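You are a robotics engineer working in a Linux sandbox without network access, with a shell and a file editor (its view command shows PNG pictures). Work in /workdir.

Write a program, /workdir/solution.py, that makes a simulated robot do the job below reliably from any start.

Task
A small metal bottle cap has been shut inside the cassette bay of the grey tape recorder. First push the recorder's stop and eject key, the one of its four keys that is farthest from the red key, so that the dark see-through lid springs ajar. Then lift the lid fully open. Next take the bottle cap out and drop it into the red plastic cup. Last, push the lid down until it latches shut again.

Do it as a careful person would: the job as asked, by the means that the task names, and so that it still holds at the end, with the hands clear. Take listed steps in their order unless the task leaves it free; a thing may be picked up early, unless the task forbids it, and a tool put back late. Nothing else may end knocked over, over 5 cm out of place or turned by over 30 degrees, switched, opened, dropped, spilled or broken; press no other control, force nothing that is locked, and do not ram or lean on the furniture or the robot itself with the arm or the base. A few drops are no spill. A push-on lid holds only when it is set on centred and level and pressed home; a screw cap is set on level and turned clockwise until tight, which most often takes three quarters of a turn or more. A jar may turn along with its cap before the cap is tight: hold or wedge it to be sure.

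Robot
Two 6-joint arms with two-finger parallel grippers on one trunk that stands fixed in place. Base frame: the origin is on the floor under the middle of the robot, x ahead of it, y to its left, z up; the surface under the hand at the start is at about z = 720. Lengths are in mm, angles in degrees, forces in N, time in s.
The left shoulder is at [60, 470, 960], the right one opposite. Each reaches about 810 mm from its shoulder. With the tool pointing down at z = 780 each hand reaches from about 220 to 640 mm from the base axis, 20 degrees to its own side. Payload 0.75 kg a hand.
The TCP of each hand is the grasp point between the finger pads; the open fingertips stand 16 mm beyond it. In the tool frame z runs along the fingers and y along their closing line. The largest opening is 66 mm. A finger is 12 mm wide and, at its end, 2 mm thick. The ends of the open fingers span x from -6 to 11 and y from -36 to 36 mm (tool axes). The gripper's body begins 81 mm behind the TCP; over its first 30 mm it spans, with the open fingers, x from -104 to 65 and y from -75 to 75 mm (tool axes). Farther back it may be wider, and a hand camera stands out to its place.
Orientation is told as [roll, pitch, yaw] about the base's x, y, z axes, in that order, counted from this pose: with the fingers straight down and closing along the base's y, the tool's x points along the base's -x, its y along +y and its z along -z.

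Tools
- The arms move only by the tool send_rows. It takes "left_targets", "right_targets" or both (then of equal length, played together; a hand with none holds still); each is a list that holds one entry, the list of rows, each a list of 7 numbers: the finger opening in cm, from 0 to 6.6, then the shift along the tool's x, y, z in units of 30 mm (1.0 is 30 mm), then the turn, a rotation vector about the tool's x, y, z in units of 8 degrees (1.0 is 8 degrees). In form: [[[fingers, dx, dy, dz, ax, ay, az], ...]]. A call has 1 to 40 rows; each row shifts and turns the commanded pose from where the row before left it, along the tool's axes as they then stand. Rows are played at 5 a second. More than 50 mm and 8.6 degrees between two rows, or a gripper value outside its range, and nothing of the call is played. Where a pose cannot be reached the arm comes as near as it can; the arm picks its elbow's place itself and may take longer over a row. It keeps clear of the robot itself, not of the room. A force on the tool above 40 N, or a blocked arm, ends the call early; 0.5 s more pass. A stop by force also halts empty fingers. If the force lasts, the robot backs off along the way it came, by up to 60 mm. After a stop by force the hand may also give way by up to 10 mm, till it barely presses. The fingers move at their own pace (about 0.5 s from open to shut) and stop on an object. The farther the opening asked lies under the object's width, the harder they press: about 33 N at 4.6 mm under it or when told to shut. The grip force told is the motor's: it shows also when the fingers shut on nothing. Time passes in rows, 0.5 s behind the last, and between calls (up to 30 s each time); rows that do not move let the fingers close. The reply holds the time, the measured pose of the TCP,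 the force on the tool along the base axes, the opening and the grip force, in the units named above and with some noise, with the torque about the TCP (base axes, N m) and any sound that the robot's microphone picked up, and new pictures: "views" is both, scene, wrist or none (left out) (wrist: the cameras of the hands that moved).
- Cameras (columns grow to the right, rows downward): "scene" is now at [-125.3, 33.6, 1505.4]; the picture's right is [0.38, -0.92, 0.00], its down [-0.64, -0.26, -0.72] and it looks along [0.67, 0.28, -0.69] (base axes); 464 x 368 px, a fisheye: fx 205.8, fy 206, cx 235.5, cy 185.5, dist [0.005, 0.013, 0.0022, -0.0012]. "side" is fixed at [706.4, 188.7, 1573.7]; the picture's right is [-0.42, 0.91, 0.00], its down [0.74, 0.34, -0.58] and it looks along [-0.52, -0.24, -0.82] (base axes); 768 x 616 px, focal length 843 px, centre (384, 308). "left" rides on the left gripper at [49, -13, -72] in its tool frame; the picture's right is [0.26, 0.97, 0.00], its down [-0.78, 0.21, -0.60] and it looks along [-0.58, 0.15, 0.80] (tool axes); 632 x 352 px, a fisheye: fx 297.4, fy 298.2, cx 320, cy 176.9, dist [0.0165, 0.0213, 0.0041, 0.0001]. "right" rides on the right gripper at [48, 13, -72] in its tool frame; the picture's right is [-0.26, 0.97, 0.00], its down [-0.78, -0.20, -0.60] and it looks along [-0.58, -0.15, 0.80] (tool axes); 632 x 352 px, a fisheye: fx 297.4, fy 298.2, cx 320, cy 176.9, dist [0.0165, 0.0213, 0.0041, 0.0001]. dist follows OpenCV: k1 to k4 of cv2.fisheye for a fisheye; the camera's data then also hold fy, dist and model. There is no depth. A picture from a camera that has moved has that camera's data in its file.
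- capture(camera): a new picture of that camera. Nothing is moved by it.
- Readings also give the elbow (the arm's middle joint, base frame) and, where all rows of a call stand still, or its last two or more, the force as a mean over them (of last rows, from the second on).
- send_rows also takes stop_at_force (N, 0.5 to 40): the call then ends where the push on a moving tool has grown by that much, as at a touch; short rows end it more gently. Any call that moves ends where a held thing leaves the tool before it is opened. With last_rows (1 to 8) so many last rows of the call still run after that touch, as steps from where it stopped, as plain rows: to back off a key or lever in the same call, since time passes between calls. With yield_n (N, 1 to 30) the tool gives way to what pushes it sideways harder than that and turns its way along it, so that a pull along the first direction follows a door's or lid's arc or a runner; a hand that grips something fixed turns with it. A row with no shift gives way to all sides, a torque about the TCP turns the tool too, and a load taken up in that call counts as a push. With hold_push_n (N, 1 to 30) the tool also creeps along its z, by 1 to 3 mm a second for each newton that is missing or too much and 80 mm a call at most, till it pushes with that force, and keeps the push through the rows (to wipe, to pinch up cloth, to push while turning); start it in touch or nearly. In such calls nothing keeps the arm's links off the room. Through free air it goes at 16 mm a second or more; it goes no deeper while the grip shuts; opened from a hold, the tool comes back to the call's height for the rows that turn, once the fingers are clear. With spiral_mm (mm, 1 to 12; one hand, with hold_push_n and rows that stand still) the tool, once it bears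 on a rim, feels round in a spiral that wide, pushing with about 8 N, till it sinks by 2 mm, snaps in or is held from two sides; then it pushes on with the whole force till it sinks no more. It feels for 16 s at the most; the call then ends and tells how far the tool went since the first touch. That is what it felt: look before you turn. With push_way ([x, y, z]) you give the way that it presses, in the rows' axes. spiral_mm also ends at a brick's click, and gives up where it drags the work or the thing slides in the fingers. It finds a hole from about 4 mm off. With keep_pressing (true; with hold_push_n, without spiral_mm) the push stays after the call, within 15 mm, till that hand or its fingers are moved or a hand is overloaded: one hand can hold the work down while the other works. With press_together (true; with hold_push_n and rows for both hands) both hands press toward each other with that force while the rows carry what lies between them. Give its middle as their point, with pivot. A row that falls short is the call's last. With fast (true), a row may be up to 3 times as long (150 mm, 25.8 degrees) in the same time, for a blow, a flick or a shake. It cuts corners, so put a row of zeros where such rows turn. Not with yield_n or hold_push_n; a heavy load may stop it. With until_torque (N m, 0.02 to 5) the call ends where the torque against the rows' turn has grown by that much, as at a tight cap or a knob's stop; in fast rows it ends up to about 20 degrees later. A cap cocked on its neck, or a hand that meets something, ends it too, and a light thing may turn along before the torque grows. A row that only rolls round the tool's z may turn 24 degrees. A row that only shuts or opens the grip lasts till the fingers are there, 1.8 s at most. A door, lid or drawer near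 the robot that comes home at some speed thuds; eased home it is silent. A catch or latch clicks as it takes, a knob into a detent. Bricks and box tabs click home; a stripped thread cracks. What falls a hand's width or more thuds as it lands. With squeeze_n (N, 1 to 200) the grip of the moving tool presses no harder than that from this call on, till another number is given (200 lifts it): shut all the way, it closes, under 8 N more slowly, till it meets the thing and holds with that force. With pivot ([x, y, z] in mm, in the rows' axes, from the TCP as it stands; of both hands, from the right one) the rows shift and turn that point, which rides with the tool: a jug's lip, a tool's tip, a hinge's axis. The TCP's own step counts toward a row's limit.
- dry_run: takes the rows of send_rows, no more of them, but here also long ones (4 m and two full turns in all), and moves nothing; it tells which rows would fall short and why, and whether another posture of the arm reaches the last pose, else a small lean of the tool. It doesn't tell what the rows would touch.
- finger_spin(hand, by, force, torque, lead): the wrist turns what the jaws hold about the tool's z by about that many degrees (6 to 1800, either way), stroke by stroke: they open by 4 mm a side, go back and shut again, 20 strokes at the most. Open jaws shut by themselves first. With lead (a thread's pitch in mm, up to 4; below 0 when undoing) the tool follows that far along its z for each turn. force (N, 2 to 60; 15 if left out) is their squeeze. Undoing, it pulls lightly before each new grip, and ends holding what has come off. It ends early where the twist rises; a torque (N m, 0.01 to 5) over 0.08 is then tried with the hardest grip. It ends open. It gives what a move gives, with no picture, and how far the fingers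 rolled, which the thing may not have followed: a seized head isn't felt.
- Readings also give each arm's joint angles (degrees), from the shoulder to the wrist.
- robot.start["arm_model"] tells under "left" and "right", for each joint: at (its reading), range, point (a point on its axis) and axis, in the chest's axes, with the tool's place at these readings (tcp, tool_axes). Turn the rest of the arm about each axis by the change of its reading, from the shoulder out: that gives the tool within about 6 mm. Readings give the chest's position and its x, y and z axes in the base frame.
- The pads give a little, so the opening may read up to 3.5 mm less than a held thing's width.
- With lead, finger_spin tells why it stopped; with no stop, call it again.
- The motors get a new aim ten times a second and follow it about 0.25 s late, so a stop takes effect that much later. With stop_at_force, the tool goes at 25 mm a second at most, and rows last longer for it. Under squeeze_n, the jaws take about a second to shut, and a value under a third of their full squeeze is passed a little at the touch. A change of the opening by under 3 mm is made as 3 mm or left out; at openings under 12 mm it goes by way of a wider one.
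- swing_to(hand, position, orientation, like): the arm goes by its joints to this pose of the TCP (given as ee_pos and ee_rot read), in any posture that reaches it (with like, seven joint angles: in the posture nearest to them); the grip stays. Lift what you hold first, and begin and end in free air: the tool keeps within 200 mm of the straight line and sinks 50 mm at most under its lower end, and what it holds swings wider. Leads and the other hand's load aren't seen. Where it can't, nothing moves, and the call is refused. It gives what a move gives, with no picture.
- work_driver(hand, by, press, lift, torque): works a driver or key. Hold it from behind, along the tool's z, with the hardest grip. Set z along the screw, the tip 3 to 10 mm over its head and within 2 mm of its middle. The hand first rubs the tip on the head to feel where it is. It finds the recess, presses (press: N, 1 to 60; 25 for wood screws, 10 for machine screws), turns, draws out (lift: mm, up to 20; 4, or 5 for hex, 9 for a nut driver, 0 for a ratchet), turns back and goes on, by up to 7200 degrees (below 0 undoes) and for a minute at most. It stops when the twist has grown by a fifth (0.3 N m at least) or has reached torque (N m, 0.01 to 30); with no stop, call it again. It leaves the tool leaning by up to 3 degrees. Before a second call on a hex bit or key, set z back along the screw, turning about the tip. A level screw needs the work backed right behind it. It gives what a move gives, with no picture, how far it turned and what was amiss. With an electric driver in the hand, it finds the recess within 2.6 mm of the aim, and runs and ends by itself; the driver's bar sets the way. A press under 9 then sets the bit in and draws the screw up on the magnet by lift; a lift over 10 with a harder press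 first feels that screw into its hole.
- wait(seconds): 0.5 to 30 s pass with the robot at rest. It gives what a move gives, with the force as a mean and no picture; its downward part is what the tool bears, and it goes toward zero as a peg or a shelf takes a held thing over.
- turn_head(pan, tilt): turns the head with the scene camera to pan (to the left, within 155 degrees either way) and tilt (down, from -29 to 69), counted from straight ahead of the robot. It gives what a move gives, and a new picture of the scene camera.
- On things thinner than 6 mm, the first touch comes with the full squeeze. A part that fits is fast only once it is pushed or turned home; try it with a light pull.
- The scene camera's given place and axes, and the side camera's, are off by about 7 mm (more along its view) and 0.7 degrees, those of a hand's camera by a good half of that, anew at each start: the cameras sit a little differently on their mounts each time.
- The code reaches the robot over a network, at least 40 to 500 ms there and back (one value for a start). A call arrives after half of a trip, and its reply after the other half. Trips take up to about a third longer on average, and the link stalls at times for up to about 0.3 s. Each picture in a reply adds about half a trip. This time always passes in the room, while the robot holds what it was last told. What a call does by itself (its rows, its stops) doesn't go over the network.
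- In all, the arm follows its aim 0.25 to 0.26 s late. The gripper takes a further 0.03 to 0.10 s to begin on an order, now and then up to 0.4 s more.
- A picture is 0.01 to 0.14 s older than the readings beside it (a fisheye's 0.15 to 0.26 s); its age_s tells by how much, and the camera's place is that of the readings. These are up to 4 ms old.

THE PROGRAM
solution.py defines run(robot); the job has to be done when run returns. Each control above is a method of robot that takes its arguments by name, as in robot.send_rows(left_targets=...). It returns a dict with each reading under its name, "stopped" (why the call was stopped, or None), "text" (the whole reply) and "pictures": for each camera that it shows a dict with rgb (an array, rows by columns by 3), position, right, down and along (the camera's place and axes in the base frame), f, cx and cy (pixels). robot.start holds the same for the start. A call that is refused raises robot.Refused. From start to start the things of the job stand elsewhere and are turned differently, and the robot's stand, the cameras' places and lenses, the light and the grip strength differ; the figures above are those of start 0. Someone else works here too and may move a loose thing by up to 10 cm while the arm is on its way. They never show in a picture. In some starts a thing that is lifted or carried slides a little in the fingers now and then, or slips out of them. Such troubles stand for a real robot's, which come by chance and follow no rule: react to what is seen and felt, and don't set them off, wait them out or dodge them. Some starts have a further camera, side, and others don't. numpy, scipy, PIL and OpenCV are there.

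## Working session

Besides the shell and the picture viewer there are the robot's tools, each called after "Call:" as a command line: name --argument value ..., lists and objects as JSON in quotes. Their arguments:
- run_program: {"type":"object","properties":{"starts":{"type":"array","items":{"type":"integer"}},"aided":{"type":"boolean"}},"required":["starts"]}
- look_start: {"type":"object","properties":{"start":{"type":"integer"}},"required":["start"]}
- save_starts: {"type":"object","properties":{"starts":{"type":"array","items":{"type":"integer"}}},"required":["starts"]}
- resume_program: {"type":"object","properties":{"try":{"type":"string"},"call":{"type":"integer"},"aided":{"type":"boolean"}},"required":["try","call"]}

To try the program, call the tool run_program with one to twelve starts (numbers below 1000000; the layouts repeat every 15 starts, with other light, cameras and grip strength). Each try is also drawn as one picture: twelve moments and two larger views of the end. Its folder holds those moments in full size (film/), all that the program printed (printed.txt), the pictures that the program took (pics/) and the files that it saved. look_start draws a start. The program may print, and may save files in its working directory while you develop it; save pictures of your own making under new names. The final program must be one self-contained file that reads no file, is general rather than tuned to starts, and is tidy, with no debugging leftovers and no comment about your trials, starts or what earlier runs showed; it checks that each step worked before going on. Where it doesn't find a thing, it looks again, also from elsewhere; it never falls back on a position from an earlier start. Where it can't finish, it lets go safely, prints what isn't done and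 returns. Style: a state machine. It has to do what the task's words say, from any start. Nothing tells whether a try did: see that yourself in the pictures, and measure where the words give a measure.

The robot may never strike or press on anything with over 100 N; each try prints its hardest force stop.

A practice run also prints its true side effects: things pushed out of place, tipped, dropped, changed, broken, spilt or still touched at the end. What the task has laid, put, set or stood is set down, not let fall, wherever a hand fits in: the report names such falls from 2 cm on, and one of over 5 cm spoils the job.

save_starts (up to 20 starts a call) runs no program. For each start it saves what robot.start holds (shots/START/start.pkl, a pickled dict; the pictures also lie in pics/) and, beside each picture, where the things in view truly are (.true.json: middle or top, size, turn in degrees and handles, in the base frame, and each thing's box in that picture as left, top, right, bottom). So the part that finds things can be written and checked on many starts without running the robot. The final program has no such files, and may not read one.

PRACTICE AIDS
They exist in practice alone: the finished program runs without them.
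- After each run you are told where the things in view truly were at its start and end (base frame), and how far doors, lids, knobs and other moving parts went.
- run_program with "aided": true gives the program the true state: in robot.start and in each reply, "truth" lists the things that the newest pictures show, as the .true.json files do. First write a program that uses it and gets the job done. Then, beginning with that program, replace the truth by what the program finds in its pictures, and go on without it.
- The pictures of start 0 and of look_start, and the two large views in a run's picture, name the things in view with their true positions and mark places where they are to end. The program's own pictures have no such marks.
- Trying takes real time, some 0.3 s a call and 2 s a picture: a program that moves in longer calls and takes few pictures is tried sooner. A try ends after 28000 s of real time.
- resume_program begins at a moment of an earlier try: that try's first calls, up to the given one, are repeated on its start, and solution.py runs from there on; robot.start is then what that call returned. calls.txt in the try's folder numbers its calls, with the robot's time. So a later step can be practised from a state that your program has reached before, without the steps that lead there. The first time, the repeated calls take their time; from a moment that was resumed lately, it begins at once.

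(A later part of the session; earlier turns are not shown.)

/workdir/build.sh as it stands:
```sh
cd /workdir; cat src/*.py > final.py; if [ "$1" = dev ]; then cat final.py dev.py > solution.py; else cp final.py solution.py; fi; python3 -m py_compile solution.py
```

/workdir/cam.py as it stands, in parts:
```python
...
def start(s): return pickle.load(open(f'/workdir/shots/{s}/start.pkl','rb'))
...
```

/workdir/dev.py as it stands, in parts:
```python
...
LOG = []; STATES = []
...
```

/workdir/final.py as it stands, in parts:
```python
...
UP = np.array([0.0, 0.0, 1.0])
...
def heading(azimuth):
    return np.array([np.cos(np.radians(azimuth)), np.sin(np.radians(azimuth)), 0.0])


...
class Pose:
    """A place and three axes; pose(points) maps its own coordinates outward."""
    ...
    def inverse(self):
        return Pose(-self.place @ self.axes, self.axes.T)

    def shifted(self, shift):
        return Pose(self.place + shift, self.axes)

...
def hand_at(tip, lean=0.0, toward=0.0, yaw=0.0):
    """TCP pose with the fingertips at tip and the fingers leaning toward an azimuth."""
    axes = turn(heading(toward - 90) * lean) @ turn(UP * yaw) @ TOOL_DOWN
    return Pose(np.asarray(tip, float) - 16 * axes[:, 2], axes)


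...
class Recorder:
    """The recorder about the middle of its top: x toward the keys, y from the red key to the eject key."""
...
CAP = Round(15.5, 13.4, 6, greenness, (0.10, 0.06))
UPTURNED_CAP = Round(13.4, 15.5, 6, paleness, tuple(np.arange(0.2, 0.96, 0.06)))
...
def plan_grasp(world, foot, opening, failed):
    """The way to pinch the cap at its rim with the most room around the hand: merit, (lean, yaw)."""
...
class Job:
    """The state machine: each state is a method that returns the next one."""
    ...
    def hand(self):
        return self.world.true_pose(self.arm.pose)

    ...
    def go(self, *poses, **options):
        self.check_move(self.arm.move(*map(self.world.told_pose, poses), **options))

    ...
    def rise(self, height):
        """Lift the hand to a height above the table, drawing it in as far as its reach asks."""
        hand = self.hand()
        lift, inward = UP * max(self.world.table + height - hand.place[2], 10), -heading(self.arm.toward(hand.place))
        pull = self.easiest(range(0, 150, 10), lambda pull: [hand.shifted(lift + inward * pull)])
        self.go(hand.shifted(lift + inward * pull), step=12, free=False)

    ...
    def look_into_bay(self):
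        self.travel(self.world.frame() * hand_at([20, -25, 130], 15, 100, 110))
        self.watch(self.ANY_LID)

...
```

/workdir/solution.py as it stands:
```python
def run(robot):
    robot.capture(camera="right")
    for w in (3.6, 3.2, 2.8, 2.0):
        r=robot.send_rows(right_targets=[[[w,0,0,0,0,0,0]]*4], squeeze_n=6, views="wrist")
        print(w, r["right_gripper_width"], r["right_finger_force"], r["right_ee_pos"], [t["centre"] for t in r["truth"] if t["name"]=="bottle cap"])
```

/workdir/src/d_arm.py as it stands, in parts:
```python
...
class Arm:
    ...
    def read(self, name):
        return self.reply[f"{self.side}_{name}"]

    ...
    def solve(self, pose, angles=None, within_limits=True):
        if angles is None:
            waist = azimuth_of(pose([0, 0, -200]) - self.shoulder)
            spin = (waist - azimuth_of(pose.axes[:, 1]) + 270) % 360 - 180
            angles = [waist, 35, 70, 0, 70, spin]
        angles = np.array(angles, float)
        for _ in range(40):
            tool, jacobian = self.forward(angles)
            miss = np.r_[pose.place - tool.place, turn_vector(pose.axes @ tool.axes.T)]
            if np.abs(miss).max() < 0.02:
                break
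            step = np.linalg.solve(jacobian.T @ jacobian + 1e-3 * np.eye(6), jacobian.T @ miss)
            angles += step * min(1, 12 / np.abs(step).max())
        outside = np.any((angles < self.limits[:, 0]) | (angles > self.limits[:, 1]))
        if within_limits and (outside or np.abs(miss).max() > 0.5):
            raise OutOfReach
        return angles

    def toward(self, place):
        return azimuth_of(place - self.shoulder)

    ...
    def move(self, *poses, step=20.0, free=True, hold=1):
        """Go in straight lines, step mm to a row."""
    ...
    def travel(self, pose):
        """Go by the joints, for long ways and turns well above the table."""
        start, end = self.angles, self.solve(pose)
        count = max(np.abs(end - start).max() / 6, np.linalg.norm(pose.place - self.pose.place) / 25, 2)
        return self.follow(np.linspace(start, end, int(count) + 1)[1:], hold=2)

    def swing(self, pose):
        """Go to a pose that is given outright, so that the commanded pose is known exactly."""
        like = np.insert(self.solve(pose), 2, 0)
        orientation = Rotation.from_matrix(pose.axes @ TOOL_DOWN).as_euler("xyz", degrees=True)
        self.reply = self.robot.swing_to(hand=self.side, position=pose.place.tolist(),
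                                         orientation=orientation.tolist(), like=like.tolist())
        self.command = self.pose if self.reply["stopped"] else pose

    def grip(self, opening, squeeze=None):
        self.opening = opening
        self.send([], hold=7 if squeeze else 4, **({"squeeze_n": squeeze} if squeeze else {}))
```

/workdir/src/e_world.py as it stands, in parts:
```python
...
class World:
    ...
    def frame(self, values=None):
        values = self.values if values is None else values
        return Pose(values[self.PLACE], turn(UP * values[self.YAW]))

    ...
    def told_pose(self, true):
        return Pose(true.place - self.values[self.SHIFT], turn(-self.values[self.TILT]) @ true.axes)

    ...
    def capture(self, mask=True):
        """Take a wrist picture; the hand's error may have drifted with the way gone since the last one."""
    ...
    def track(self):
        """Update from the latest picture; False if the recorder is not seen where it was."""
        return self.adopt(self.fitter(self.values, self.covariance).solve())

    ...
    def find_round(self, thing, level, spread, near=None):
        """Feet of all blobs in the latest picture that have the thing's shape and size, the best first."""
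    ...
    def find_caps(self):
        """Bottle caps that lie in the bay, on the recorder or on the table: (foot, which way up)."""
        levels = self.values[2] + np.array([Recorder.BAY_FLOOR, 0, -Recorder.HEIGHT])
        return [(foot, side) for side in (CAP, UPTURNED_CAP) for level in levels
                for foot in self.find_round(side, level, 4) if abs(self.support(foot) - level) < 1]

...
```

```bash
cd /workdir && python3 - <<'EOF'
def sub(path, a, b, count=1):
    s=open(path).read(); assert a in s, (path,a); open(path,'w').write(s.replace(a,b,count))
sub('src/d_arm.py','angles = [waist, 35, 70, 0, 70, spin]','angles = [waist * self.mirror[1], 35, 70, 0, 70, spin * self.mirror[1]]')
EOF
cat > exp2.py <<'EOF'

# ---- experiment: repeated grasps
def tr(name):
    for e in reversed(LOG):
        for t in e['r'].get('truth') or []:
            if t['name'] == name: return t
def captruth():
    c, r = tr('bottle cap'), tr('tape recorder')
    return np.array(c['centre']) - r['centre'] - [0, 0, 26], c.get('tilt')
def gp(foot, lean, yaw, fwd):
    return hand_at(foot + heading(yaw) * fwd * np.sign(lean) + UP * 4.8 * abs(np.sin(np.radians(lean))), lean, yaw, yaw)
def take_cap(self):
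    world, arm = self.world, self.arm
    self.check_move = lambda d: None
    trials = list(TRIALS); np.random.default_rng(int(arm.robot.start['right_ee_pos'][0] * 10)).shuffle(trials); n = 0; last = None
    while trials and n < 26:
        n += 1
        floor = lambda: world.values[2] + Recorder.BAY_FLOOR
        f = [(x, s) for s in (CAP, UPTURNED_CAP) for x in world.find_round(s, floor(), 2)] if last else [(self.cap, self.cap_side)]
        if not f:
            arm.opening = 66; self.rise(170); self.look_into_bay(); f = world.find_caps(); last = None
            if not f: print('XX no cap', captruth()); return
        foot, side = f[0]; loc = world.frame().inverse()(foot); foot[2] = floor()
        away = np.abs(loc[:2] - [18, 0]).max() > 2.6
        if away: lean, yaw = plan_grasp(world, foot, 42, [])[1]; fwd, sq = 1, 6; lean = lean or 1
        else: lean, yaw, fwd, sq = trials.pop()
        G = lambda h: gp(foot, lean, yaw, fwd).shifted(UP * h - heading(arm.toward(foot)))
        arm.opening = 42
        if last != (lean, yaw):
            self.rise(170); self.travel(G(135)); self.go(G(45), hold=2); world.capture(); world.track()
            f = world.find_round(side, floor(), 2, near=foot); foot = f[0] if f else foot; foot[2] = floor()
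        last = (lean, yaw)
        for h in (26, 13, 6):
            self.go(G(h), step=np.clip(h / 4, 3, 20), hold=2, free=h > 10)
            world.capture(); world.track(); f = world.find_round(side, floor(), 1.5, near=foot); foot = f[0] if f else foot; foot[2] = floor()
        for depth in (1.5, 4, 6.5):
            self.go(G(-depth), step=3, free=False, hold=2)
            if self.hand().place[2] - G(-depth).place[2] > 2: break
        def rel():
            world.capture(); c = self.hand()([[4.8 * np.sign(lean), s * arm.width / 2, 16] for s in (-1, 1)]); lv = c[:, 2].min()
            a = world.find_round(side, lv, 0.3, near=foot); b = world.find_round(side, lv, 20, near=foot); F = heading(yaw) * np.sign(lean)
            o = 'low %.1f roll %.1f' % (lv - floor(), c[0, 2] - c[1, 2])
            if a: o += ' inside %.1f lat %.1f' % ((a[0] - c.mean(0)) @ F, (a[0] - c.mean(0)) @ heading(yaw + 90))
            if b: o += ' | size dz %.1f inside %.1f' % (b[0][2] - lv, (b[0] - c.mean(0)) @ F)
            return o
        o = rel(); before = captruth()[0]
        arm.grip(0, squeeze=sq)
        if sq < 6: arm.grip(0, squeeze=6)
        w = arm.width; world.capture(); d = captruth()[0] - before; tilt = captruth()[1]
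        g = G(0)
        ok = arm.holding and arm.move(world.told_pose(g.shifted(UP * 20)), step=5, free=False, hold=0) and arm.move(world.told_pose(g.shifted(UP * 90)), world.told_pose(g.shifted(UP * 30)), step=20)
        world.capture()
        print('XX', 'A' if away else 'T', 'up' if side is CAP else 'down', (lean, yaw, fwd, sq), loc[:2], 'd%.1f' % depth, o, '|| w', w, 'moved %.1f %.1f %.0f' % (d @ heading(yaw) * np.sign(lean), d @ heading(yaw + 90), d[2]), 'tilt', tilt, '|| ok', ok, arm.width, captruth()[1])
        if ok:
            if away:
                lean, yaw = 25, 135; last = (lean, yaw)
            d = np.array([18, 0, 0]) - captruth()[0]; d[2] = 0
            here = self.hand(); g = Pose([*(here.place + d)[:2], g.place[2]], g.axes)
            if away:
                last = None; cap = here.inverse()(here.place * [1, 1, 0] - d * 0 + 0)
                g = Pose(g.place, g.axes); off = plan_grasp(world, world.frame()([18, 0, -18]), 36, [])[1]
                g = gp(world.frame()([18, 0, -17]), 25, 135, 2); self.rise(160); self.travel(g.shifted(UP * 120)); self.go(g.shifted(UP * 20), hold=2); world.capture(); world.track()
                d = np.array([18, 0, 0]) - captruth()[0]; d[2] = 0; g = Pose([*(self.hand().place + d)[:2], g.place[2]], g.axes); last = (25, 135)
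            self.go(g.shifted(UP * 12), g.shifted(UP * 3), step=4, free=False)
            arm.grip(40)
            self.go(g.shifted(UP * 40), step=6, hold=2)
        else:
            arm.grip(42); self.go(g.shifted(UP * 50), step=8); arm.swing(arm.pose)
        world.capture(); world.track(); last = last or (0, 0)
Job.take_cap = take_cap
TRIALS = [(l, y, f, 6) for l, y in ((25, 135), (20, 140), (30, 130), (-20, -45)) for f in (-1.5, 1, 3.5)] + [(25, 135, f, 3) for f in (-1.5, 1, 3.5)]
EOF
sh build.sh dev && cat exp2.py >> solution.py && python3 -m py_compile solution.py
```

```text
(no output)
```

Call:
run_program --starts '[9,2,12,16]' --aided true

```text
start 9: the program ran to its end; ended at 758 s after 424 calls; force stops 0; side effects: none; picture: runs/017_start9/film.png
truly, at the start (base frame, mm): tape stop and eject button middle [532.0, -79.0, 777.0], slid to -0.0 (shut 0.0, open 4.0); cassette lid middle [466.0, -130.0, 775.0], turned to -0.0 degrees (shut 0.0, open 100.0); plastic cup middle [358.0, 113.0, 770.0], turned -39.0 degrees; lid middle [320.0, 220.0, 930.0], turned 90.0 degrees; water bottle middle [320.0, 220.0, 826.0], turned 90.0 degrees; recorder plug middle [310.0, -10.0, 754.0], turned 90.0 degrees; recorder cord middle [426.0, 3.0, 733.0]; tape recorder middle [440.0, -130.0, 746.0], turned 90.0 degrees; tape record button middle [532.0, -181.0, 777.0], slid to -0.0 (shut 0.0, open 4.0); tape play button middle [532.0, -147.0, 777.0], slid to -0.0 (shut 0.0, open 4.0); tape rewind button middle [532.0, -113.0, 777.0], slid to -0.0 (shut 0.0, open 4.0); headphones middle [466.0, -385.0, 758.0], turned -90.0 degrees
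truly, at the end (base frame, mm): tape stop and eject button middle [530.0, -77.0, 777.0], slid to -0.0 (shut 0.0, open 4.0); cassette lid middle [409.0, -129.0, 820.0], turned to 100.0 degrees (shut 0.0, open 100.0); bottle cap middle [454.0, -126.0, 757.0], turned 96.0 degrees; plastic cup middle [358.0, 113.0, 770.0], turned -39.0 degrees; tape recorder middle [438.0, -129.0, 746.0], turned 90.0 degrees; tape play button middle [530.0, -145.0, 777.0], slid to -0.0 (shut 0.0, open 4.0); tape rewind button middle [530.0, -111.0, 777.0], slid to -0.0 (shut 0.0, open 4.0); tape record button middle [531.0, -179.0, 777.0], slid to -0.0 (shut 0.0, open 4.0); recorder cord middle [424.0, 3.0, 733.0]; recorder plug middle [310.0, -10.0, 754.0], turned 90.0 degrees; lid middle [320.0, 220.0, 930.0], turned 90.0 degrees; cassette middle [690.0, -110.0, 725.0], turned 81.0 degrees; cassette middle [665.0, -250.0, 725.0], turned 107.0 degrees; headphones middle [466.0, -385.0, 758.0], turned -90.0 degrees; record cleaning mat middle [600.0, 135.0, 721.0], turned 90.0 degrees; water bottle middle [320.0, 220.0, 826.0], turned 90.0 degrees
truly, parts that move: tape stop and eject button slides from 0 (shut) to 4 (open) mm: -0 at the start, -0 to 4 on the way, -0 at the end; cassette lid turns from 0 (shut) to 100 (open) degrees: -0 at the start, -0 to 100 on the way, 100 at the end; tape record button slides from 0 (shut) to 4 (open) mm: -0 at the start, -0 to -0 on the way, -0 at the end; tape play button slides from 0 (shut) to 4 (open) mm: -0 at the start, -0 to -0 on the way, -0 at the end; tape rewind button slides from 0 (shut) to 4 (open) mm: -0 at the start, -0 to -0 on the way, -0 at the end
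                                                                                                                                                                                                                                                                                                                                                                                                                                                                                                                                                                                                                                                                                                                                                                                                                                                                                                                                                                                                                                                                                                                                                                                                                                                                                                                                                                                                                                                                                                                                                                                                                                                                                                                                                                                                                                                                                                                                                                                                                                                                                                                                                                                                                                                                                                                                                                                                                                                                                                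                                   
change_hands find_recorder find_cup press_key open_lid find_cap

start 2: the program ran to its end; ended at 783 s after 432 calls; force stops 0; side effects: none; picture: runs/017_start2/film.png
truly, at the start (base frame, mm): tape stop and eject button middle [532.0, -79.0, 777.0], slid to -0.0 (shut 0.0, open 4.0); cassette lid middle [466.0, -130.0, 775.0], turned to -0.0 degrees (shut 0.0, open 100.0); plastic cup middle [363.0, 100.0, 770.0], turned 1.0 degrees; lid middle [320.0, 220.0, 930.0], turned 90.0 degrees; water bottle middle [320.0, 220.0, 826.0], turned 90.0 degrees; recorder plug middle [310.0, -10.0, 754.0], turned 90.0 degrees; recorder cord middle [426.0, 2.0, 733.0]; tape recorder middle [440.0, -130.0, 746.0], turned 90.0 degrees; tape rewind button middle [532.0, -113.0, 777.0], slid to -0.0 (shut 0.0, open 4.0); tape play button middle [532.0, -147.0, 777.0], slid to -0.0 (shut 0.0, open 4.0); tape record button middle [532.0, -181.0, 777.0], slid to -0.0 (shut 0.0, open 4.0); record cleaning mat middle [600.0, 135.0, 721.0], turned 90.0 degrees; headphones middle [466.0, -385.0, 758.0], turned -90.0 degrees
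truly, at the end (base frame, mm): tape stop and eject button middle [534.0, -77.0, 777.0], slid to -0.0 (shut 0.0, open 4.0); cassette lid middle [413.0, -128.0, 820.0], turned to 100.0 degrees (shut 0.0, open 100.0); bottle cap middle [462.0, -129.0, 757.0], turned 126.0 degrees; plastic cup middle [363.0, 100.0, 770.0], turned 1.0 degrees; tape recorder middle [442.0, -128.0, 746.0], turned 90.0 degrees; tape rewind button middle [534.0, -111.0, 777.0], slid to -0.0 (shut 0.0, open 4.0); tape play button middle [534.0, -145.0, 777.0], slid to -0.0 (shut 0.0, open 4.0); tape record button middle [534.0, -179.0, 777.0], slid to -0.0 (shut 0.0, open 4.0); recorder cord middle [426.0, 4.0, 733.0]; recorder plug middle [310.0, -10.0, 754.0], turned 90.0 degrees; lid middle [320.0, 220.0, 930.0], turned 90.0 degrees; cassette middle [690.0, -110.0, 725.0], turned 81.0 degrees; cassette middle [665.0, -250.0, 725.0], turned 107.0 degrees; headphones middle [466.0, -385.0, 758.0], turned -90.0 degrees; record cleaning mat middle [600.0, 135.0, 721.0], turned 90.0 degrees; water bottle middle [320.0, 220.0, 826.0], turned 90.0 degrees
truly, parts that move: tape stop and eject button slides from 0 (shut) to 4 (open) mm: -0 at the start, -0 to 4 on the way, -0 at the end; cassette lid turns from 0 (shut) to 100 (open) degrees: -0 at the start, -0 to 100 on the way, 100 at the end; tape rewind button slides from 0 (shut) to 4 (open) mm: -0 at the start, -0 to -0 on the way, -0 at the end; tape play button slides from 0 (shut) to 4 (open) mm: -0 at the start, -0 to -0 on the way, -0 at the end; tape record button slides from 0 (shut) to 4 (open) mm: -0 at the start, -0 to -0 on the way, -0 at the end
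                                                                                                                                                                                                                                                                                                                                                                                                                                                                                                                                                                                                                                                                                                                                                                                                                                                                                                                                                                                                                                                                                                                                                                                                                                                                                                                                                                                                                                                                                                                                                                                                                                                                                                                                                                                                                                                                                                                                                                                                                                                                                                                                                                                                                                                                                                                                                                                                                                                                                                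                                   
change_hands find_recorder find_cup press_key open_lid find_cap

start 12: the program ran to its end; ended at 1067 s after 543 calls; force stops 0; side effects: none; picture: runs/017_start12/film.png
truly, at the start (base frame, mm): tape stop and eject button middle [582.0, -129.0, 777.0], slid to -0.0 (shut 0.0, open 4.0); cassette lid middle [516.0, -180.0, 775.0], turned to -0.0 degrees (shut 0.0, open 100.0); plastic cup middle [421.0, 73.0, 770.0], turned -133.0 degrees; lid middle [370.0, 170.0, 930.0], turned 90.0 degrees; water bottle middle [370.0, 170.0, 826.0], turned 90.0 degrees; recorder plug middle [360.0, -60.0, 754.0], turned 90.0 degrees; recorder cord middle [476.0, -48.0, 733.0]; headphones middle [516.0, -435.0, 758.0], turned -90.0 degrees; tape recorder middle [490.0, -180.0, 746.0], turned 90.0 degrees; tape rewind button middle [582.0, -163.0, 777.0], slid to -0.0 (shut 0.0, open 4.0); tape record button middle [582.0, -231.0, 777.0], slid to -0.0 (shut 0.0, open 4.0); flight case plug middle [360.0, -550.0, 754.0], turned 90.0 degrees; tape play button middle [582.0, -197.0, 777.0], slid to -0.0 (shut 0.0, open 4.0); record cleaning mat middle [650.0, 85.0, 721.0], turned 90.0 degrees
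truly, at the end (base frame, mm): tape stop and eject button middle [584.0, -124.0, 777.0], slid to -0.0 (shut 0.0, open 4.0); cassette lid middle [464.0, -177.0, 820.0], turned to 100.0 degrees (shut 0.0, open 100.0); bottle cap middle [509.0, -176.0, 757.0], turned 95.0 degrees; plastic cup middle [421.0, 73.0, 770.0], turned -133.0 degrees; tape recorder middle [493.0, -176.0, 746.0], turned 91.0 degrees; tape play button middle [585.0, -192.0, 777.0], slid to -0.0 (shut 0.0, open 4.0); tape rewind button middle [585.0, -158.0, 777.0], slid to -0.0 (shut 0.0, open 4.0); tape record button middle [585.0, -226.0, 777.0], slid to -0.0 (shut 0.0, open 4.0); recorder cord middle [476.0, -45.0, 733.0]; recorder plug middle [360.0, -60.0, 754.0], turned 90.0 degrees; cassette middle [740.0, -160.0, 725.0], turned 81.0 degrees; cassette middle [715.0, -300.0, 725.0], turned 107.0 degrees; lid middle [370.0, 170.0, 930.0], turned 90.0 degrees; headphones middle [516.0, -435.0, 758.0], turned -90.0 degrees; record cleaning mat middle [650.0, 85.0, 721.0], turned 90.0 degrees; sponge middle [730.0, -450.0, 736.0]
truly, parts that move: tape stop and eject button slides from 0 (shut) to 4 (open) mm: -0 at the start, -0 to 4 on the way, -0 at the end; cassette lid turns from 0 (shut) to 100 (open) degrees: -0 at the start, -0 to 100 on the way, 100 at the end; tape rewind button slides from 0 (shut) to 4 (open) mm: -0 at the start, -0 to -0 on the way, -0 at the end; tape record button slides from 0 (shut) to 4 (open) mm: -0 at the start, -0 to -0 on the way, -0 at the end; tape play button slides from 0 (shut) to 4 (open) mm: -0 at the start, -0 to -0 on the way, -0 at the end
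                                                                                                                                                                                                                                                                                                                                                                                                                                                                                                                                                                                                                                                                                                                                                                                                                                                                                                                                                                                                                                                                                                                                                                                                                                                                                                                                                                                                                                                                                                                                                                                                                                                                                                                                                                                                                                                                                                                                                                                                                                                                                                                                                                                                                                                                                                                                                                                                                                                                                                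                          
change_hands find_recorder find_cup press_key open_lid open_lid find_cap

start 16: the program ran to its end; ended at 372 s after 190 calls; force stops 2, the hardest at 40 N; side effects: recorder is still touched; picture: runs/017_start16/film.png
truly, at the start (base frame, mm): tape stop and eject button middle [582.0, -129.0, 777.0], slid to -0.0 (shut 0.0, open 4.0); cassette lid middle [516.0, -180.0, 775.0], turned to -0.0 degrees (shut 0.0, open 100.0); plastic cup middle [321.0, 56.0, 770.0], turned -172.0 degrees; lid middle [370.0, 170.0, 930.0], turned 90.0 degrees; water bottle middle [370.0, 170.0, 826.0], turned 90.0 degrees; recorder plug middle [360.0, -60.0, 754.0], turned 90.0 degrees; recorder cord middle [476.0, -48.0, 733.0]; headphones middle [516.0, -435.0, 758.0], turned -90.0 degrees; tape recorder middle [490.0, -180.0, 746.0], turned 90.0 degrees; flight case plug middle [360.0, -550.0, 754.0], turned 90.0 degrees; tape record button middle [582.0, -231.0, 777.0], slid to -0.0 (shut 0.0, open 4.0); tape rewind button middle [582.0, -163.0, 777.0], slid to -0.0 (shut 0.0, open 4.0); tape play button middle [582.0, -197.0, 777.0], slid to -0.0 (shut 0.0, open 4.0); record cleaning mat middle [650.0, 85.0, 721.0], turned 90.0 degrees; flight case cord middle [478.0, -617.0, 735.0]
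truly, at the end (base frame, mm): tape stop and eject button middle [572.0, -154.0, 780.0], slid to -0.0 (shut 0.0, open 4.0); cassette lid middle [448.0, -186.0, 830.0], turned to 100.0 degrees (shut 0.0, open 100.0); plastic cup middle [321.0, 56.0, 770.0], turned -172.0 degrees; tape recorder middle [474.0, -197.0, 756.0], turned 84.0 degrees; tape record button middle [561.0, -254.0, 790.0], slid to -0.0 (shut 0.0, open 4.0); tape play button middle [565.0, -221.0, 787.0], slid to -0.0 (shut 0.0, open 4.0); tape rewind button middle [569.0, -187.0, 783.0], slid to -0.0 (shut 0.0, open 4.0); recorder cord middle [476.0, -61.0, 733.0]; headphones middle [516.0, -435.0, 758.0], turned -90.0 degrees; recorder plug middle [360.0, -60.0, 754.0], turned 90.0 degrees; lid middle [370.0, 170.0, 930.0], turned 90.0 degrees; cassette middle [715.0, -300.0, 725.0], turned 107.0 degrees; cassette middle [740.0, -160.0, 725.0], turned 81.0 degrees; sponge middle [730.0, -450.0, 736.0]; flight case plug middle [360.0, -550.0, 754.0], turned 90.0 degrees; water bottle middle [370.0, 170.0, 826.0], turned 90.0 degrees
truly, parts that move: tape stop and eject button slides from 0 (shut) to 4 (open) mm: -0 at the start, -0 to 4 on the way, -0 at the end; cassette lid turns from 0 (shut) to 100 (open) degrees: -0 at the start, -0 to 100 on the way, 100 at the end; tape record button slides from 0 (shut) to 4 (open) mm: -0 at the start, -0 to -0 on the way, -0 at the end; tape rewind button slides from 0 (shut) to 4 (open) mm: -0 at the start, -0 to -0 on the way, -0 at the end; tape play button slides from 0 (shut) to 4 (open) mm: -0 at the start, -0 to -0 on the way, -0 at the end
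                                                                                                                                                                                                                                                                                                                                                                                                                                                                                                                                                                                                                                                                                                                                                                                                                                                                                                                                                                                                                                                                                                                                                                                                                                                                                                                                                                                                                                                                                                                                                                                                                                                                                                                                                                                                                                                                                                                                                                                                                                                                                                                                                                                                                                                                                                                                                                                                                                                                                                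                                   
change_hands find_recorder find_cup press_key open_lid find_cap
```

```bash
cd /workdir; grep -h -E "^XX|Error|Retry|OutOf" runs/017_start*/printed.txt | sort -k4,6 | cut -c4-200
```

```text
T up (-20, -45, -1.5, 6) [19.2  1.9] d1.5 low 2.3 roll -0.3 inside 5.3 lat -0.5 | size dz 0.6 inside 5.4 || w 28.5 moved -0.0 0.0 1 tilt 2 || ok True 28.5 2
T up (-20, -45, -1.5, 6) [19.9  0.1] d1.5 low 2.0 roll -0.3 inside 5.8 lat 0.5 | size dz -2.3 inside 5.9 || w 35.7 moved 0.7 0.7 0 tilt 0 || ok True 0.0 0
T up (-20, -45, -1.5, 6) [20.4  1.7] d1.5 low 1.8 roll -0.1 inside 5.4 lat 0.2 | size dz -1.5 inside 5.4 || w 32.3 moved 1.4 -2.8 0 tilt 0 || ok True 0.0 0
T up (-20, -45, 1, 6) [17.4 -0. ] d1.5 low 2.3 roll -0.1 inside 4.6 lat 0.3 | size dz -1.8 inside 4.5 || w 31.2 moved -0.0 0.0 0 tilt 0 || ok True 0.8 0
T up (-20, -45, 1, 6) [18.7  1.1] d1.5 low 2.2 roll 0.0 inside 3.9 lat 1.9 | size dz -0.4 inside 3.9 || w 28.7 moved 0.7 -0.7 0 tilt 0 || ok True 28.3 1
T up (-20, -45, 1, 6) [18.8  1.5] d1.5 low 1.9 roll -0.1 inside 3.6 lat 1.1 | size dz -0.0 inside 3.6 || w 29.0 moved 2.1 -2.1 1 tilt 3 || ok True 29.0 3
T up (-20, -45, 1, 6) [20.3 -1.8] d1.5 low 2.0 roll -0.4 inside 2.7 lat -0.1 | size dz 0.2 inside 2.8 || w 31.0 moved 0.7 -0.7 0 tilt 0 || ok True 0.0 0
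T up (-20, -45, 3.5, 6) [18.9  0.5] d1.5 low 1.7 roll -0.3 inside 2.8 lat -0.0 | size dz -0.4 inside 2.8 || w 28.7 moved 0.7 -0.7 0 tilt 0 || ok True 28.7 0
T up (-20, -45, 3.5, 6) [19.   0.1] d1.5 low 2.0 roll -0.1 inside 2.9 lat 1.4 | size dz -1.7 inside 2.7 || w 36.8 moved -0.0 0.0 0 tilt 0 || ok True 0.6 0
T up (-20, -45, 3.5, 6) [19.5 -1.2] d1.5 low 2.0 roll -0.0 inside 0.6 lat 0.6 | size dz -1.8 inside 0.5 || w 33.0 moved -0.0 0.0 0 tilt 0 || ok True 29.0 0
A up (10, -180, 1, 6) [4.9 0.4] d1.5 low 1.3 roll -0.1 inside 2.8 lat -1.3 | size dz -1.2 inside 3.6 || w 29.8 moved 1.0 1.0 0 tilt 0 || ok False 0.0 0
A up (15, -180, 1, 6) [2.9 1. ] d1.5 low 2.1 roll 0.0 inside 2.6 lat -0.3 | size dz -1.4 inside 3.3 || w 29.2 moved 1.0 -0.0 0 tilt 0 || ok False 10.7 0
A up (15, -180, 1, 6) [31.   0.5] d1.5 low 1.6 roll 0.2 inside 4.2 lat 1.3 | size dz -2.4 inside 5.8 || w 28.6 moved 1.0 -2.0 0 tilt 0 || ok True 28.6 0
T up (20, 140, -1.5, 6) [15.9 -2. ] d1.5 low 1.2 roll 0.8 inside 5.5 lat 2.8 | size dz -0.6 inside 6.0 || w 33.9 moved -1.4 0.1 0 tilt 0 || ok True 0.0 0
T up (20, 140, -1.5, 6) [17.1 -1.5] d1.5 low 0.5 roll 0.1 inside 6.0 lat 0.7 | size dz -0.7 inside 6.4 || w 28.3 moved 1.2 -2.9 0 tilt 0 || ok True 28.1 1
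T up (20, 140, -1.5, 6) [19.9 -0.3] d1.5 low 1.4 roll 0.3 inside 4.6 lat -0.3 | size dz -1.5 inside 5.7 || w 37.1 moved 0.8 0.6 0 tilt 0 || ok True 0.0 0
T up (20, 140, 1, 6) [17.7  0.5] d1.5 low 1.8 roll 0.1 inside 1.6 lat -1.2 | size dz -0.7 inside 2.1 || w 29.8 moved 0.0 0.0 2 tilt 1 || ok True 29.8 1
T up (20, 140, 1, 6) [19.9 -0.2] d1.5 low 0.8 roll 0.1 inside 3.2 lat -0.1 | size dz -1.6 inside 4.5 || w 29.4 moved 0.5 -2.2 1 tilt 1 || ok True 29.4 2
T up (20, 140, 1, 6) [20.  -0.1] d1.5 low 1.7 roll 0.1 inside 3.6 lat 1.2 | size dz -1.7 inside 4.8 || w 28.3 moved 1.2 -2.9 0 tilt 0 || ok True 28.3 1
T up (20, 140, 3.5, 6) [16.5 -0.2] d1.5 low 1.5 roll 0.4 inside 0.4 lat 1.5 | size dz -2.1 inside 2.4 || w 28.8 moved -5.9 -2.3 2 tilt 4 || ok True 28.5 4
T up (20, 140, 3.5, 6) [18.3 -0.7] d1.5 low 1.6 roll 0.3 inside -0.9 lat 0.6 | size dz -0.8 inside -0.3 || w 29.0 moved -0.9 -2.1 0 tilt 1 || ok True 29.0 0
T up (20, 140, 3.5, 6) [18.7 -1.8] d1.5 low 0.3 roll 0.6 inside 1.7 lat 1.5 | size dz -1.8 inside 3.2 || w 29.4 moved -1.5 -1.3 1 tilt 2 || ok True 29.0 2
T up (25, 135, -1.5, 3) [16.4  2.1] d1.5 low 1.8 roll -0.1 inside 3.7 lat -0.7 | size dz -3.3 inside 7.0 || w 29.1 moved -2.8 -2.8 1 tilt 1 || ok True 29.1 1
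T up (25, 135, -1.5, 3) [18.5  0.8] d1.5 low 1.6 roll 0.0 inside 3.0 lat -0.6 | size dz -2.4 inside 4.7 || w 29.0 moved 0.7 -2.1 0 tilt 0 || ok True 29.0 1
T up (25, 135, -1.5, 3) [19.2 -1.3] d1.5 low 0.9 roll -0.1 inside 4.8 lat -1.3 | size dz -2.7 inside 7.8 || w 29.2 moved 0.7 -2.1 1 tilt 2 || ok True 29.2 2
T up (25, 135, -1.5, 6) [18.  -0.1] d1.5 low 0.7 roll 0.3 inside 4.8 lat 0.8 | size dz -2.2 inside 6.9 || w 29.0 moved 0.7 -0.7 1 tilt 4 || ok True 29.0 4
T up (25, 135, -1.5, 6) [18.6 -1. ] d1.5 low 1.2 roll 0.2 inside 5.5 lat 0.4 | size dz -2.3 inside 7.3 || w 28.0 moved 2.1 -2.1 0 tilt 0 || ok True 28.0 0
T up (25, 135, -1.5, 6) [19.9 -2.2] d1.5 low 1.2 roll 0.4 inside 5.3 lat 1.4 | size dz -1.3 inside 6.4 || w 36.2 moved 0.0 0.0 0 tilt 0 || ok True 0.0 0
A up (25, 135, 1, 6) [17.1 -3.2] d1.5 low 1.1 roll 0.2 inside 3.3 lat -0.2 | size dz -2.3 inside 6.3 || w 28.6 moved 0.0 0.0 0 tilt 0 || ok False 9.4 0
A up (25, 135, 1, 6) [19.5 -3.1] d1.5 low 1.1 roll 0.3 inside 2.3 lat -0.7 | size dz -3.3 inside 5.7 || w 29.1 moved 0.0 -1.4 0 tilt 0 || ok True 29.1 1
A up (25, 135, 1, 6) [19.7 -3. ] d1.5 low 1.2 roll 0.1 | size dz -2.3 inside 6.0 || w 33.6 moved 0.0 0.0 0 tilt 0 || ok True 0.0 0
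A up (25, 135, 1, 6) [19.8 -2.7] d1.5 low 1.1 roll 0.1 inside 2.6 lat -0.5 | size dz -1.8 inside 3.8 || w 29.1 moved -0.7 -2.1 2 tilt 3 || ok True 29.1 3
A up (25, 135, 1, 6) [20.3  2.8] d1.5 low 1.2 roll 0.3 inside 2.2 lat 1.5 | size dz -3.4 inside 5.4 || w 29.0 moved 0.0 -2.8 1 tilt 1 || ok True 29.0 1
A up (25, 135, 1, 6) [20.8 -0.5] d1.5 low 0.5 roll 0.4 inside 3.6 lat 1.3 | size dz -2.0 inside 5.4 || w 29.2 moved -0.7 -2.1 0 tilt 0 || ok True 29.0 0
A up (25, 135, 1, 6) [20.8 -1.1] d1.5 low 0.6 roll 0.4 inside 3.7 lat 2.8 | size dz -0.4 inside 4.0 || w 29.4 moved -3.5 -3.5 0 tilt 0 || ok True 29.2 0
A up (25, 135, 1, 6) [20.9 -0.2] d1.5 low 0.9 roll 0.5 inside 3.1 lat 1.5 | size dz -2.4 inside 6.2 || w 28.5 moved -0.7 -3.5 0 tilt 0 || ok True 28.5 0
T up (25, 135, 1, 3) [17.9  0.7] d1.5 low 1.2 roll 0.2 inside 3.3 lat 0.6 | size dz -1.2 inside 4.1 || w 29.4 moved 0.0 -1.4 1 tilt 2 || ok True 29.4 1
T up (25, 135, 1, 3) [18.6  0.2] d1.5 low 1.4 roll 0.2 inside 1.3 lat -0.2 | size dz -1.5 inside 2.4 || w 29.1 moved -4.9 -2.1 1 tilt 4 || ok True 29.1 4
T up (25, 135, 1, 3) [19.7 -0.5] d1.5 low 1.6 roll 0.4 inside 3.8 lat -0.9 | size dz -1.9 inside 5.2 || w 28.7 moved 0.7 -0.7 0 tilt 0 || ok True 28.3 1
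T up (25, 135, 1, 6) [19.8 -0.3] d1.5 low 1.5 roll 0.3 inside 1.4 lat 2.6 | size dz -1.1 inside 2.2 || w 28.7 moved 0.0 -4.2 0 tilt 0 || ok True 28.7 0
T up (25, 135, 1, 6) [19.9 -1.3] d1.5 low 1.7 roll 0.0 inside 1.5 lat -0.8 | size dz -1.5 inside 2.5 || w 29.1 moved 0.7 -3.5 0 tilt 0 || ok True 29.1 1
T up (25, 135, 1, 6) [20.3 -1.4] d1.5 low 0.7 roll 0.2 inside 3.4 lat 1.9 | size dz -1.2 inside 4.1 || w 29.4 moved -0.7 -3.5 2 tilt 7 || ok True 29.4 6
T up (25, 135, 3.5, 3) [16.4 -0.2] d1.5 low 0.7 roll 0.1 inside 0.5 lat 0.2 | size dz -2.2 inside 2.3 || w 29.2 moved 1.4 -2.8 0 tilt 0 || ok True 29.4 1
T up (25, 135, 3.5, 3) [17.3  0.9] d1.5 low 1.4 roll 0.2 inside -0.3 lat -0.3 | size dz -1.8 inside 1.1 || w 29.0 moved 0.0 -2.8 1 tilt 1 || ok True 29.0 1
T up (25, 135, 3.5, 3) [17.8 -0.1] d1.5 low 1.3 roll 0.2 inside -1.4 lat 0.3 | size dz -0.7 inside -0.9 || w 29.1 moved 0.0 -2.8 1 tilt 3 || ok True 29.1 3
T up (25, 135, 3.5, 6) [17.4  0.2] d1.5 low 0.8 roll 0.2 inside 0.6 lat -0.2 | size dz -0.8 inside 1.1 || w 29.2 moved 2.1 -0.7 1 tilt 2 || ok True 29.2 2
T up (25, 135, 3.5, 6) [18. -1.] d1.5 low 1.5 roll 0.3 | size dz -2.0 inside 2.3 || w 29.4 moved -0.7 -3.5 1 tilt 3 || ok True 29.4 3
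T up (25, 135, 3.5, 6) [18.8 -0.6] d1.5 low 1.3 roll 0.3 inside -1.4 lat 0.6 | size dz -3.2 inside 1.6 || w 29.4 moved 2.1 -3.5 0 tilt 1 || ok True 29.4 0
A up (25, 140, 1, 6) [15. -1.] d1.5 low 0.5 roll 0.1 inside 3.4 lat -0.5 | size dz -0.9 inside 4.1 || w 29.0 moved 0.0 0.0 0 tilt 0 || ok True 29.0 1
A up (25, 140, 1, 6) [15.5 -3. ] d1.5 low 1.7 roll 0.2 | size dz -2.2 inside 2.2 || w 29.8 moved -0.2 -2.8 0 tilt 0 || ok True 29.8 1
T up (30, 130, -1.5, 6) [18.1  0.9] d1.5 low 1.4 roll 0.2 | size dz -3.3 inside 6.7 || w 29.7 moved 0.6 0.8 1 tilt 2 || ok False 8.8 0
T up (30, 130, -1.5, 6) [18.2  0. ] d1.5 low 1.2 roll -0.1 | size dz -2.5 inside 3.8 || w 29.1 moved 0.1 -1.4 1 tilt 1 || ok True 29.1 1
T up (30, 130, -1.5, 6) [18.5 -1.9] d1.5 low 0.7 roll 0.0 | size dz -2.2 inside 7.7 || w 27.1 moved 3.7 -1.8 0 tilt 0 || ok False 0.0 0
A up (30, 130, 1, 6) [21.  -0.3] d1.5 low 1.5 roll -0.0 | size dz -2.8 inside 2.9 || w 30.1 moved 0.0 0.0 2 tilt 0 || ok True 30.1 1
A up (30, 130, 1, 6) [21.  -0.5] d1.5 low 1.3 roll 0.1 inside 1.3 lat 0.3 | size dz -1.5 inside 2.3 || w 29.4 moved 0.0 0.0 1 tilt 2 || ok True 29.4 2
A up (30, 130, 1, 6) [21.9  0.7] d1.5 low 1.3 roll 0.4 | size dz -1.7 inside 1.1 || w 29.1 moved -3.3 -2.4 1 tilt 4 || ok True 29.1 4
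T up (30, 130, 1, 6) [16.1 -0.5] d1.5 low 0.7 roll 0.2 | size dz -2.2 inside 3.1 || w 29.4 moved 0.8 -0.6 0 tilt 0 || ok True 29.1 0
T up (30, 130, 1, 6) [17.8 -1.9] d1.5 low 0.9 roll 0.2 inside 1.0 lat -0.9 | size dz -1.5 inside 1.8 || w 29.6 moved 0.1 -1.4 0 tilt 0 || ok True 29.4 1
T up (30, 130, 1, 6) [17.9  0.9] d1.5 low 1.7 roll 0.2 | size dz -3.0 inside 2.2 || w 29.7 moved 0.8 -0.6 0 tilt 0 || ok True 29.7 0
T up (30, 130, 3.5, 6) [19.   0.2] d1.5 low 0.4 roll 0.3 inside 1.2 lat -0.7 | size dz -1.0 inside 1.9 || w 29.8 moved -0.6 -0.8 2 tilt 4 || ok True 29.8 4
T up (30, 130, 3.5, 6) [19.9 -0.3] d1.5 low 1.3 roll 0.2 | size dz -2.0 inside 3.2 || w 28.8 moved 0.1 -1.4 3 tilt 12 || ok True 28.8 12
T up (30, 130, 3.5, 6) [19.9 -0.9] d1.5 low 1.5 roll 0.2 inside 0.1 lat 1.8 | size dz -3.5 inside 3.4 || w 29.4 moved 0.2 -2.8 0 tilt 1 || ok True 29.4 0
A up (30, 135, 1, 6) [15.9 -2.9] d1.5 low 1.1 roll 0.3 | size dz -2.4 inside 3.5 || w 29.4 moved -0.7 -2.1 1 tilt 3 || ok True 29.1 3
A up (35, 130, 1, 6) [15.8 -3. ] d1.5 low 1.7 roll 0.2 || w 29.0 moved 0.1 -1.4 0 tilt 0 || ok True 29.0 0
A up (35, 130, 1, 6) [17.  -2.8] d1.5 low 0.6 roll 0.2 | size dz -1.8 inside 1.5 || w 27.9 moved -3.3 -2.4 0 tilt 0 || ok True 27.9 1
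A up (35, 135, 1, 6) [12.8 -3. ] d1.5 low 0.7 roll -0.0 inside -0.9 lat -0.6 | size dz -1.3 inside 0.1 || w 29.0 moved 0.7 -0.7 1 tilt 3 || ok True 29.0 2
A up (35, 135, 1, 6) [14. -0.] d1.5 low 0.6 roll 0.1 inside -2.0 lat 0.5 | size dz -2.0 inside -0.5 || w 29.0 moved 0.7 -2.1 1 tilt 2 || ok True 29.0 2
A up (35, 135, 1, 6) [9.9 2.3] d1.5 low 1.0 roll 0.1 inside 0.2 lat -1.0 | size dz 0.4 inside -0.2 || w 32.4 moved 0.0 0.0 0 tilt 0 || ok True 0.0 0
no cap (array([ 29.,  40., -15.]), 17)
```

```bash
cd /workdir && for s in 9 2 12 16; do echo $s $(grep -E "^XX" runs/017_start$s/printed.txt | sed -e 's/.*|| w \([0-9.]*\).*|| ok \([A-Za-z]\)[a-z]* \([0-9.]*\).*/\1\2\3/' | tr '\n' ' '); done; grep -n -B22 -A6 "force on the tool" runs/017_start16/printed.txt | cut -c1-190 | head -60
```

```text
9 29.2T29.2 32.3T0.0 29.0T29.0 33.0T29.0 29.0T29.0 29.0T29.0 27.9T27.9 29.4T29.4 29.4T29.4 29.6T29.4 29.8T29.8 29.4T29.0 28.3T28.1 29.2T29.0 29.2T29.2 29.2T29.4 29.4T29.2 29.4T29.4 27.1F0.0
2 29.0T29.0 28.0T28.0 29.4T29.4 28.7T28.7 29.0T29.0 28.3T28.3 30.1T30.1 29.7T29.7 37.1T0.0 28.7T28.3 29.7F8.8 29.0T29.0 29.0T29.0 35.7T0.0 28.7T28.3 29.0T29.0 29.4T29.4 28.7T28.7 29.0T29.0
12 29.1T29.1 28.8T28.5 28.5T28.5 31.0T0.0 29.8T29.8 36.8T0.6 29.1T29.1 29.1T29.1 33.6T0.0 33.9T0.0 29.4T29.1 29.1T29.1 29.1T29.1 29.1T29.1 29.4T29.4 36.2T0.0 29.1T29.1 29.8T29.8 29.1T29.1 29.4T29.1 28.8T28.8 29.4T29.4 28.5T28.5
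16 31.2T0.8 29.0T29.0 28.6F9.4 32.4T0.0 29.8F0.0 29.2F10.7 28.6T28.6 XX no cap (array([ 29., 40., -15.]), 17)
233-  #171 t333 r move [ 514.8 -185.5  781. ] err [0.4 0.1 2.7] w 41.6   
234-  #172 look  LID 100.0 cap [517, -182, 757] cup [321, 56, 770] der [486, -182, 746]
235-     fit True [ 482.9 -190.5  770.8   -0.6  100.     1.    -5.7   -5.5   -1.2   -4.1    2.4] n 119 q 0.54
236-  #173 t336 r move [ 515.8 -185.5  773.5] err [1.5 1.6 3.2] w 41.5   
237-  #174 look  LID 100.0 cap [517, -182, 757] cup [321, 56, 770] der [486, -182, 746]
238-  #175 grip (0,) {'squeeze': 6} w 28.6 F 5.7 moved [ 0.5  0.9 -0.4] 
239-  #176 look  LID 100.0 cap [516, -180, 757] cup [321, 56, 770] der [486, -182, 746]
240-  #177 t340 r move [ 515.8 -185.5  795. ] err [1.2 1.2 4.1] w 28.6   
241-  #178 t343 r move [ 515.8 -185.5  805. ] err [1.9 0.1 2.2] w 28.6   
242-  #179 look  LID 100.0 cap [516, -182, 788] cup [321, 56, 770] der [486, -182, 746]
243-XX A up (15, -180, 1, 6) [31.   0.5] d1.5 low 1.6 roll 0.2 inside 4.2 lat 1.3 | size dz -2.4 inside 5.8 || w 28.6 moved 1.0 -2.0 0 tilt 0 || ok True 28.6 0
244-  plan_grasp [ 18.   0. -18.] (np.float64(-0.5426376611701853), (20, 140)) 3.8s
245-  #180 t349 r move [ 483.5 -206.2  884.3] err [-0.5 -0.1  3.6] w 28.6   
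246-  #181 t352 r move [ 503.3 -188.4  895.8] err [0.  0.6 0.7] w 5.8 thud stopped in row 9 (right hand): the held thing left the tool; the commanded pose is now the measured one SHORT
247-  #182 t354 r move [ 503.3 -188.4  795.8] err [-2.3 -0.5  5.4] w 0.0   
248-  #183 look  LID 100.0 cap [516, -138, 762] cup [321, 56, 770] der [486, -182, 746]
249-     fit True [ 483.  -190.4  770.8   -0.7  100.    -1.6  -10.5   -7.9   -1.5   -3.4    1.9] n 188 q 0.61
250-  #184 t359 r move [ 489.  -232.9  781.2] err [-1.2  0.2  1.6] w 0.0   
251-  #185 grip (40,) {} w 29.9 F 0.1 moved [0.8 1.5 0.2] 
252-  #186 t367 r move [ 489.  -232.9  818.2] err [ -6.5  -5.1 -25.7] w 29.9   
253-  #187 look  LID 100.0 cup [321, 56, 770] der [472, -199, 754]
254-     fit False [ 482.9 -190.6  770.8   -2.   100.     0.5   -8.2   -4.8   -1.8   -4.5    1.1] n 205 q 0.29
255:  #188 t370 r move [ 482.5 -238.   896.7] err [ -4.6  -3.3 -97.7] w 29.9  stopped in row 5 (right hand): the force on the tool passed its limit at 40 N (the readings are from after the s
256:  #189 t371 r move [ 504.9 -209.3  924.1] err [ -24.7  -23.2 -126.7] w 29.8  stopped in row 5 (right hand): the force on the tool passed its limit at 40 N (the readings are from after th
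257-  #190 look  LID 100.0 cup [321, 56, 770] der [474, -197, 756]
258-     fit True [ 483.  -190.5  770.8   -0.2   98.    -0.8   -5.4   -4.6   -1.3   -4.2    3.3] n 205 q 0.31
259-XX no cap (array([ 29.,  40., -15.]), 17)
260-                                                                                                                                                                                          
261-change_hands find_recorder find_cup press_key open_lid find_cap
```

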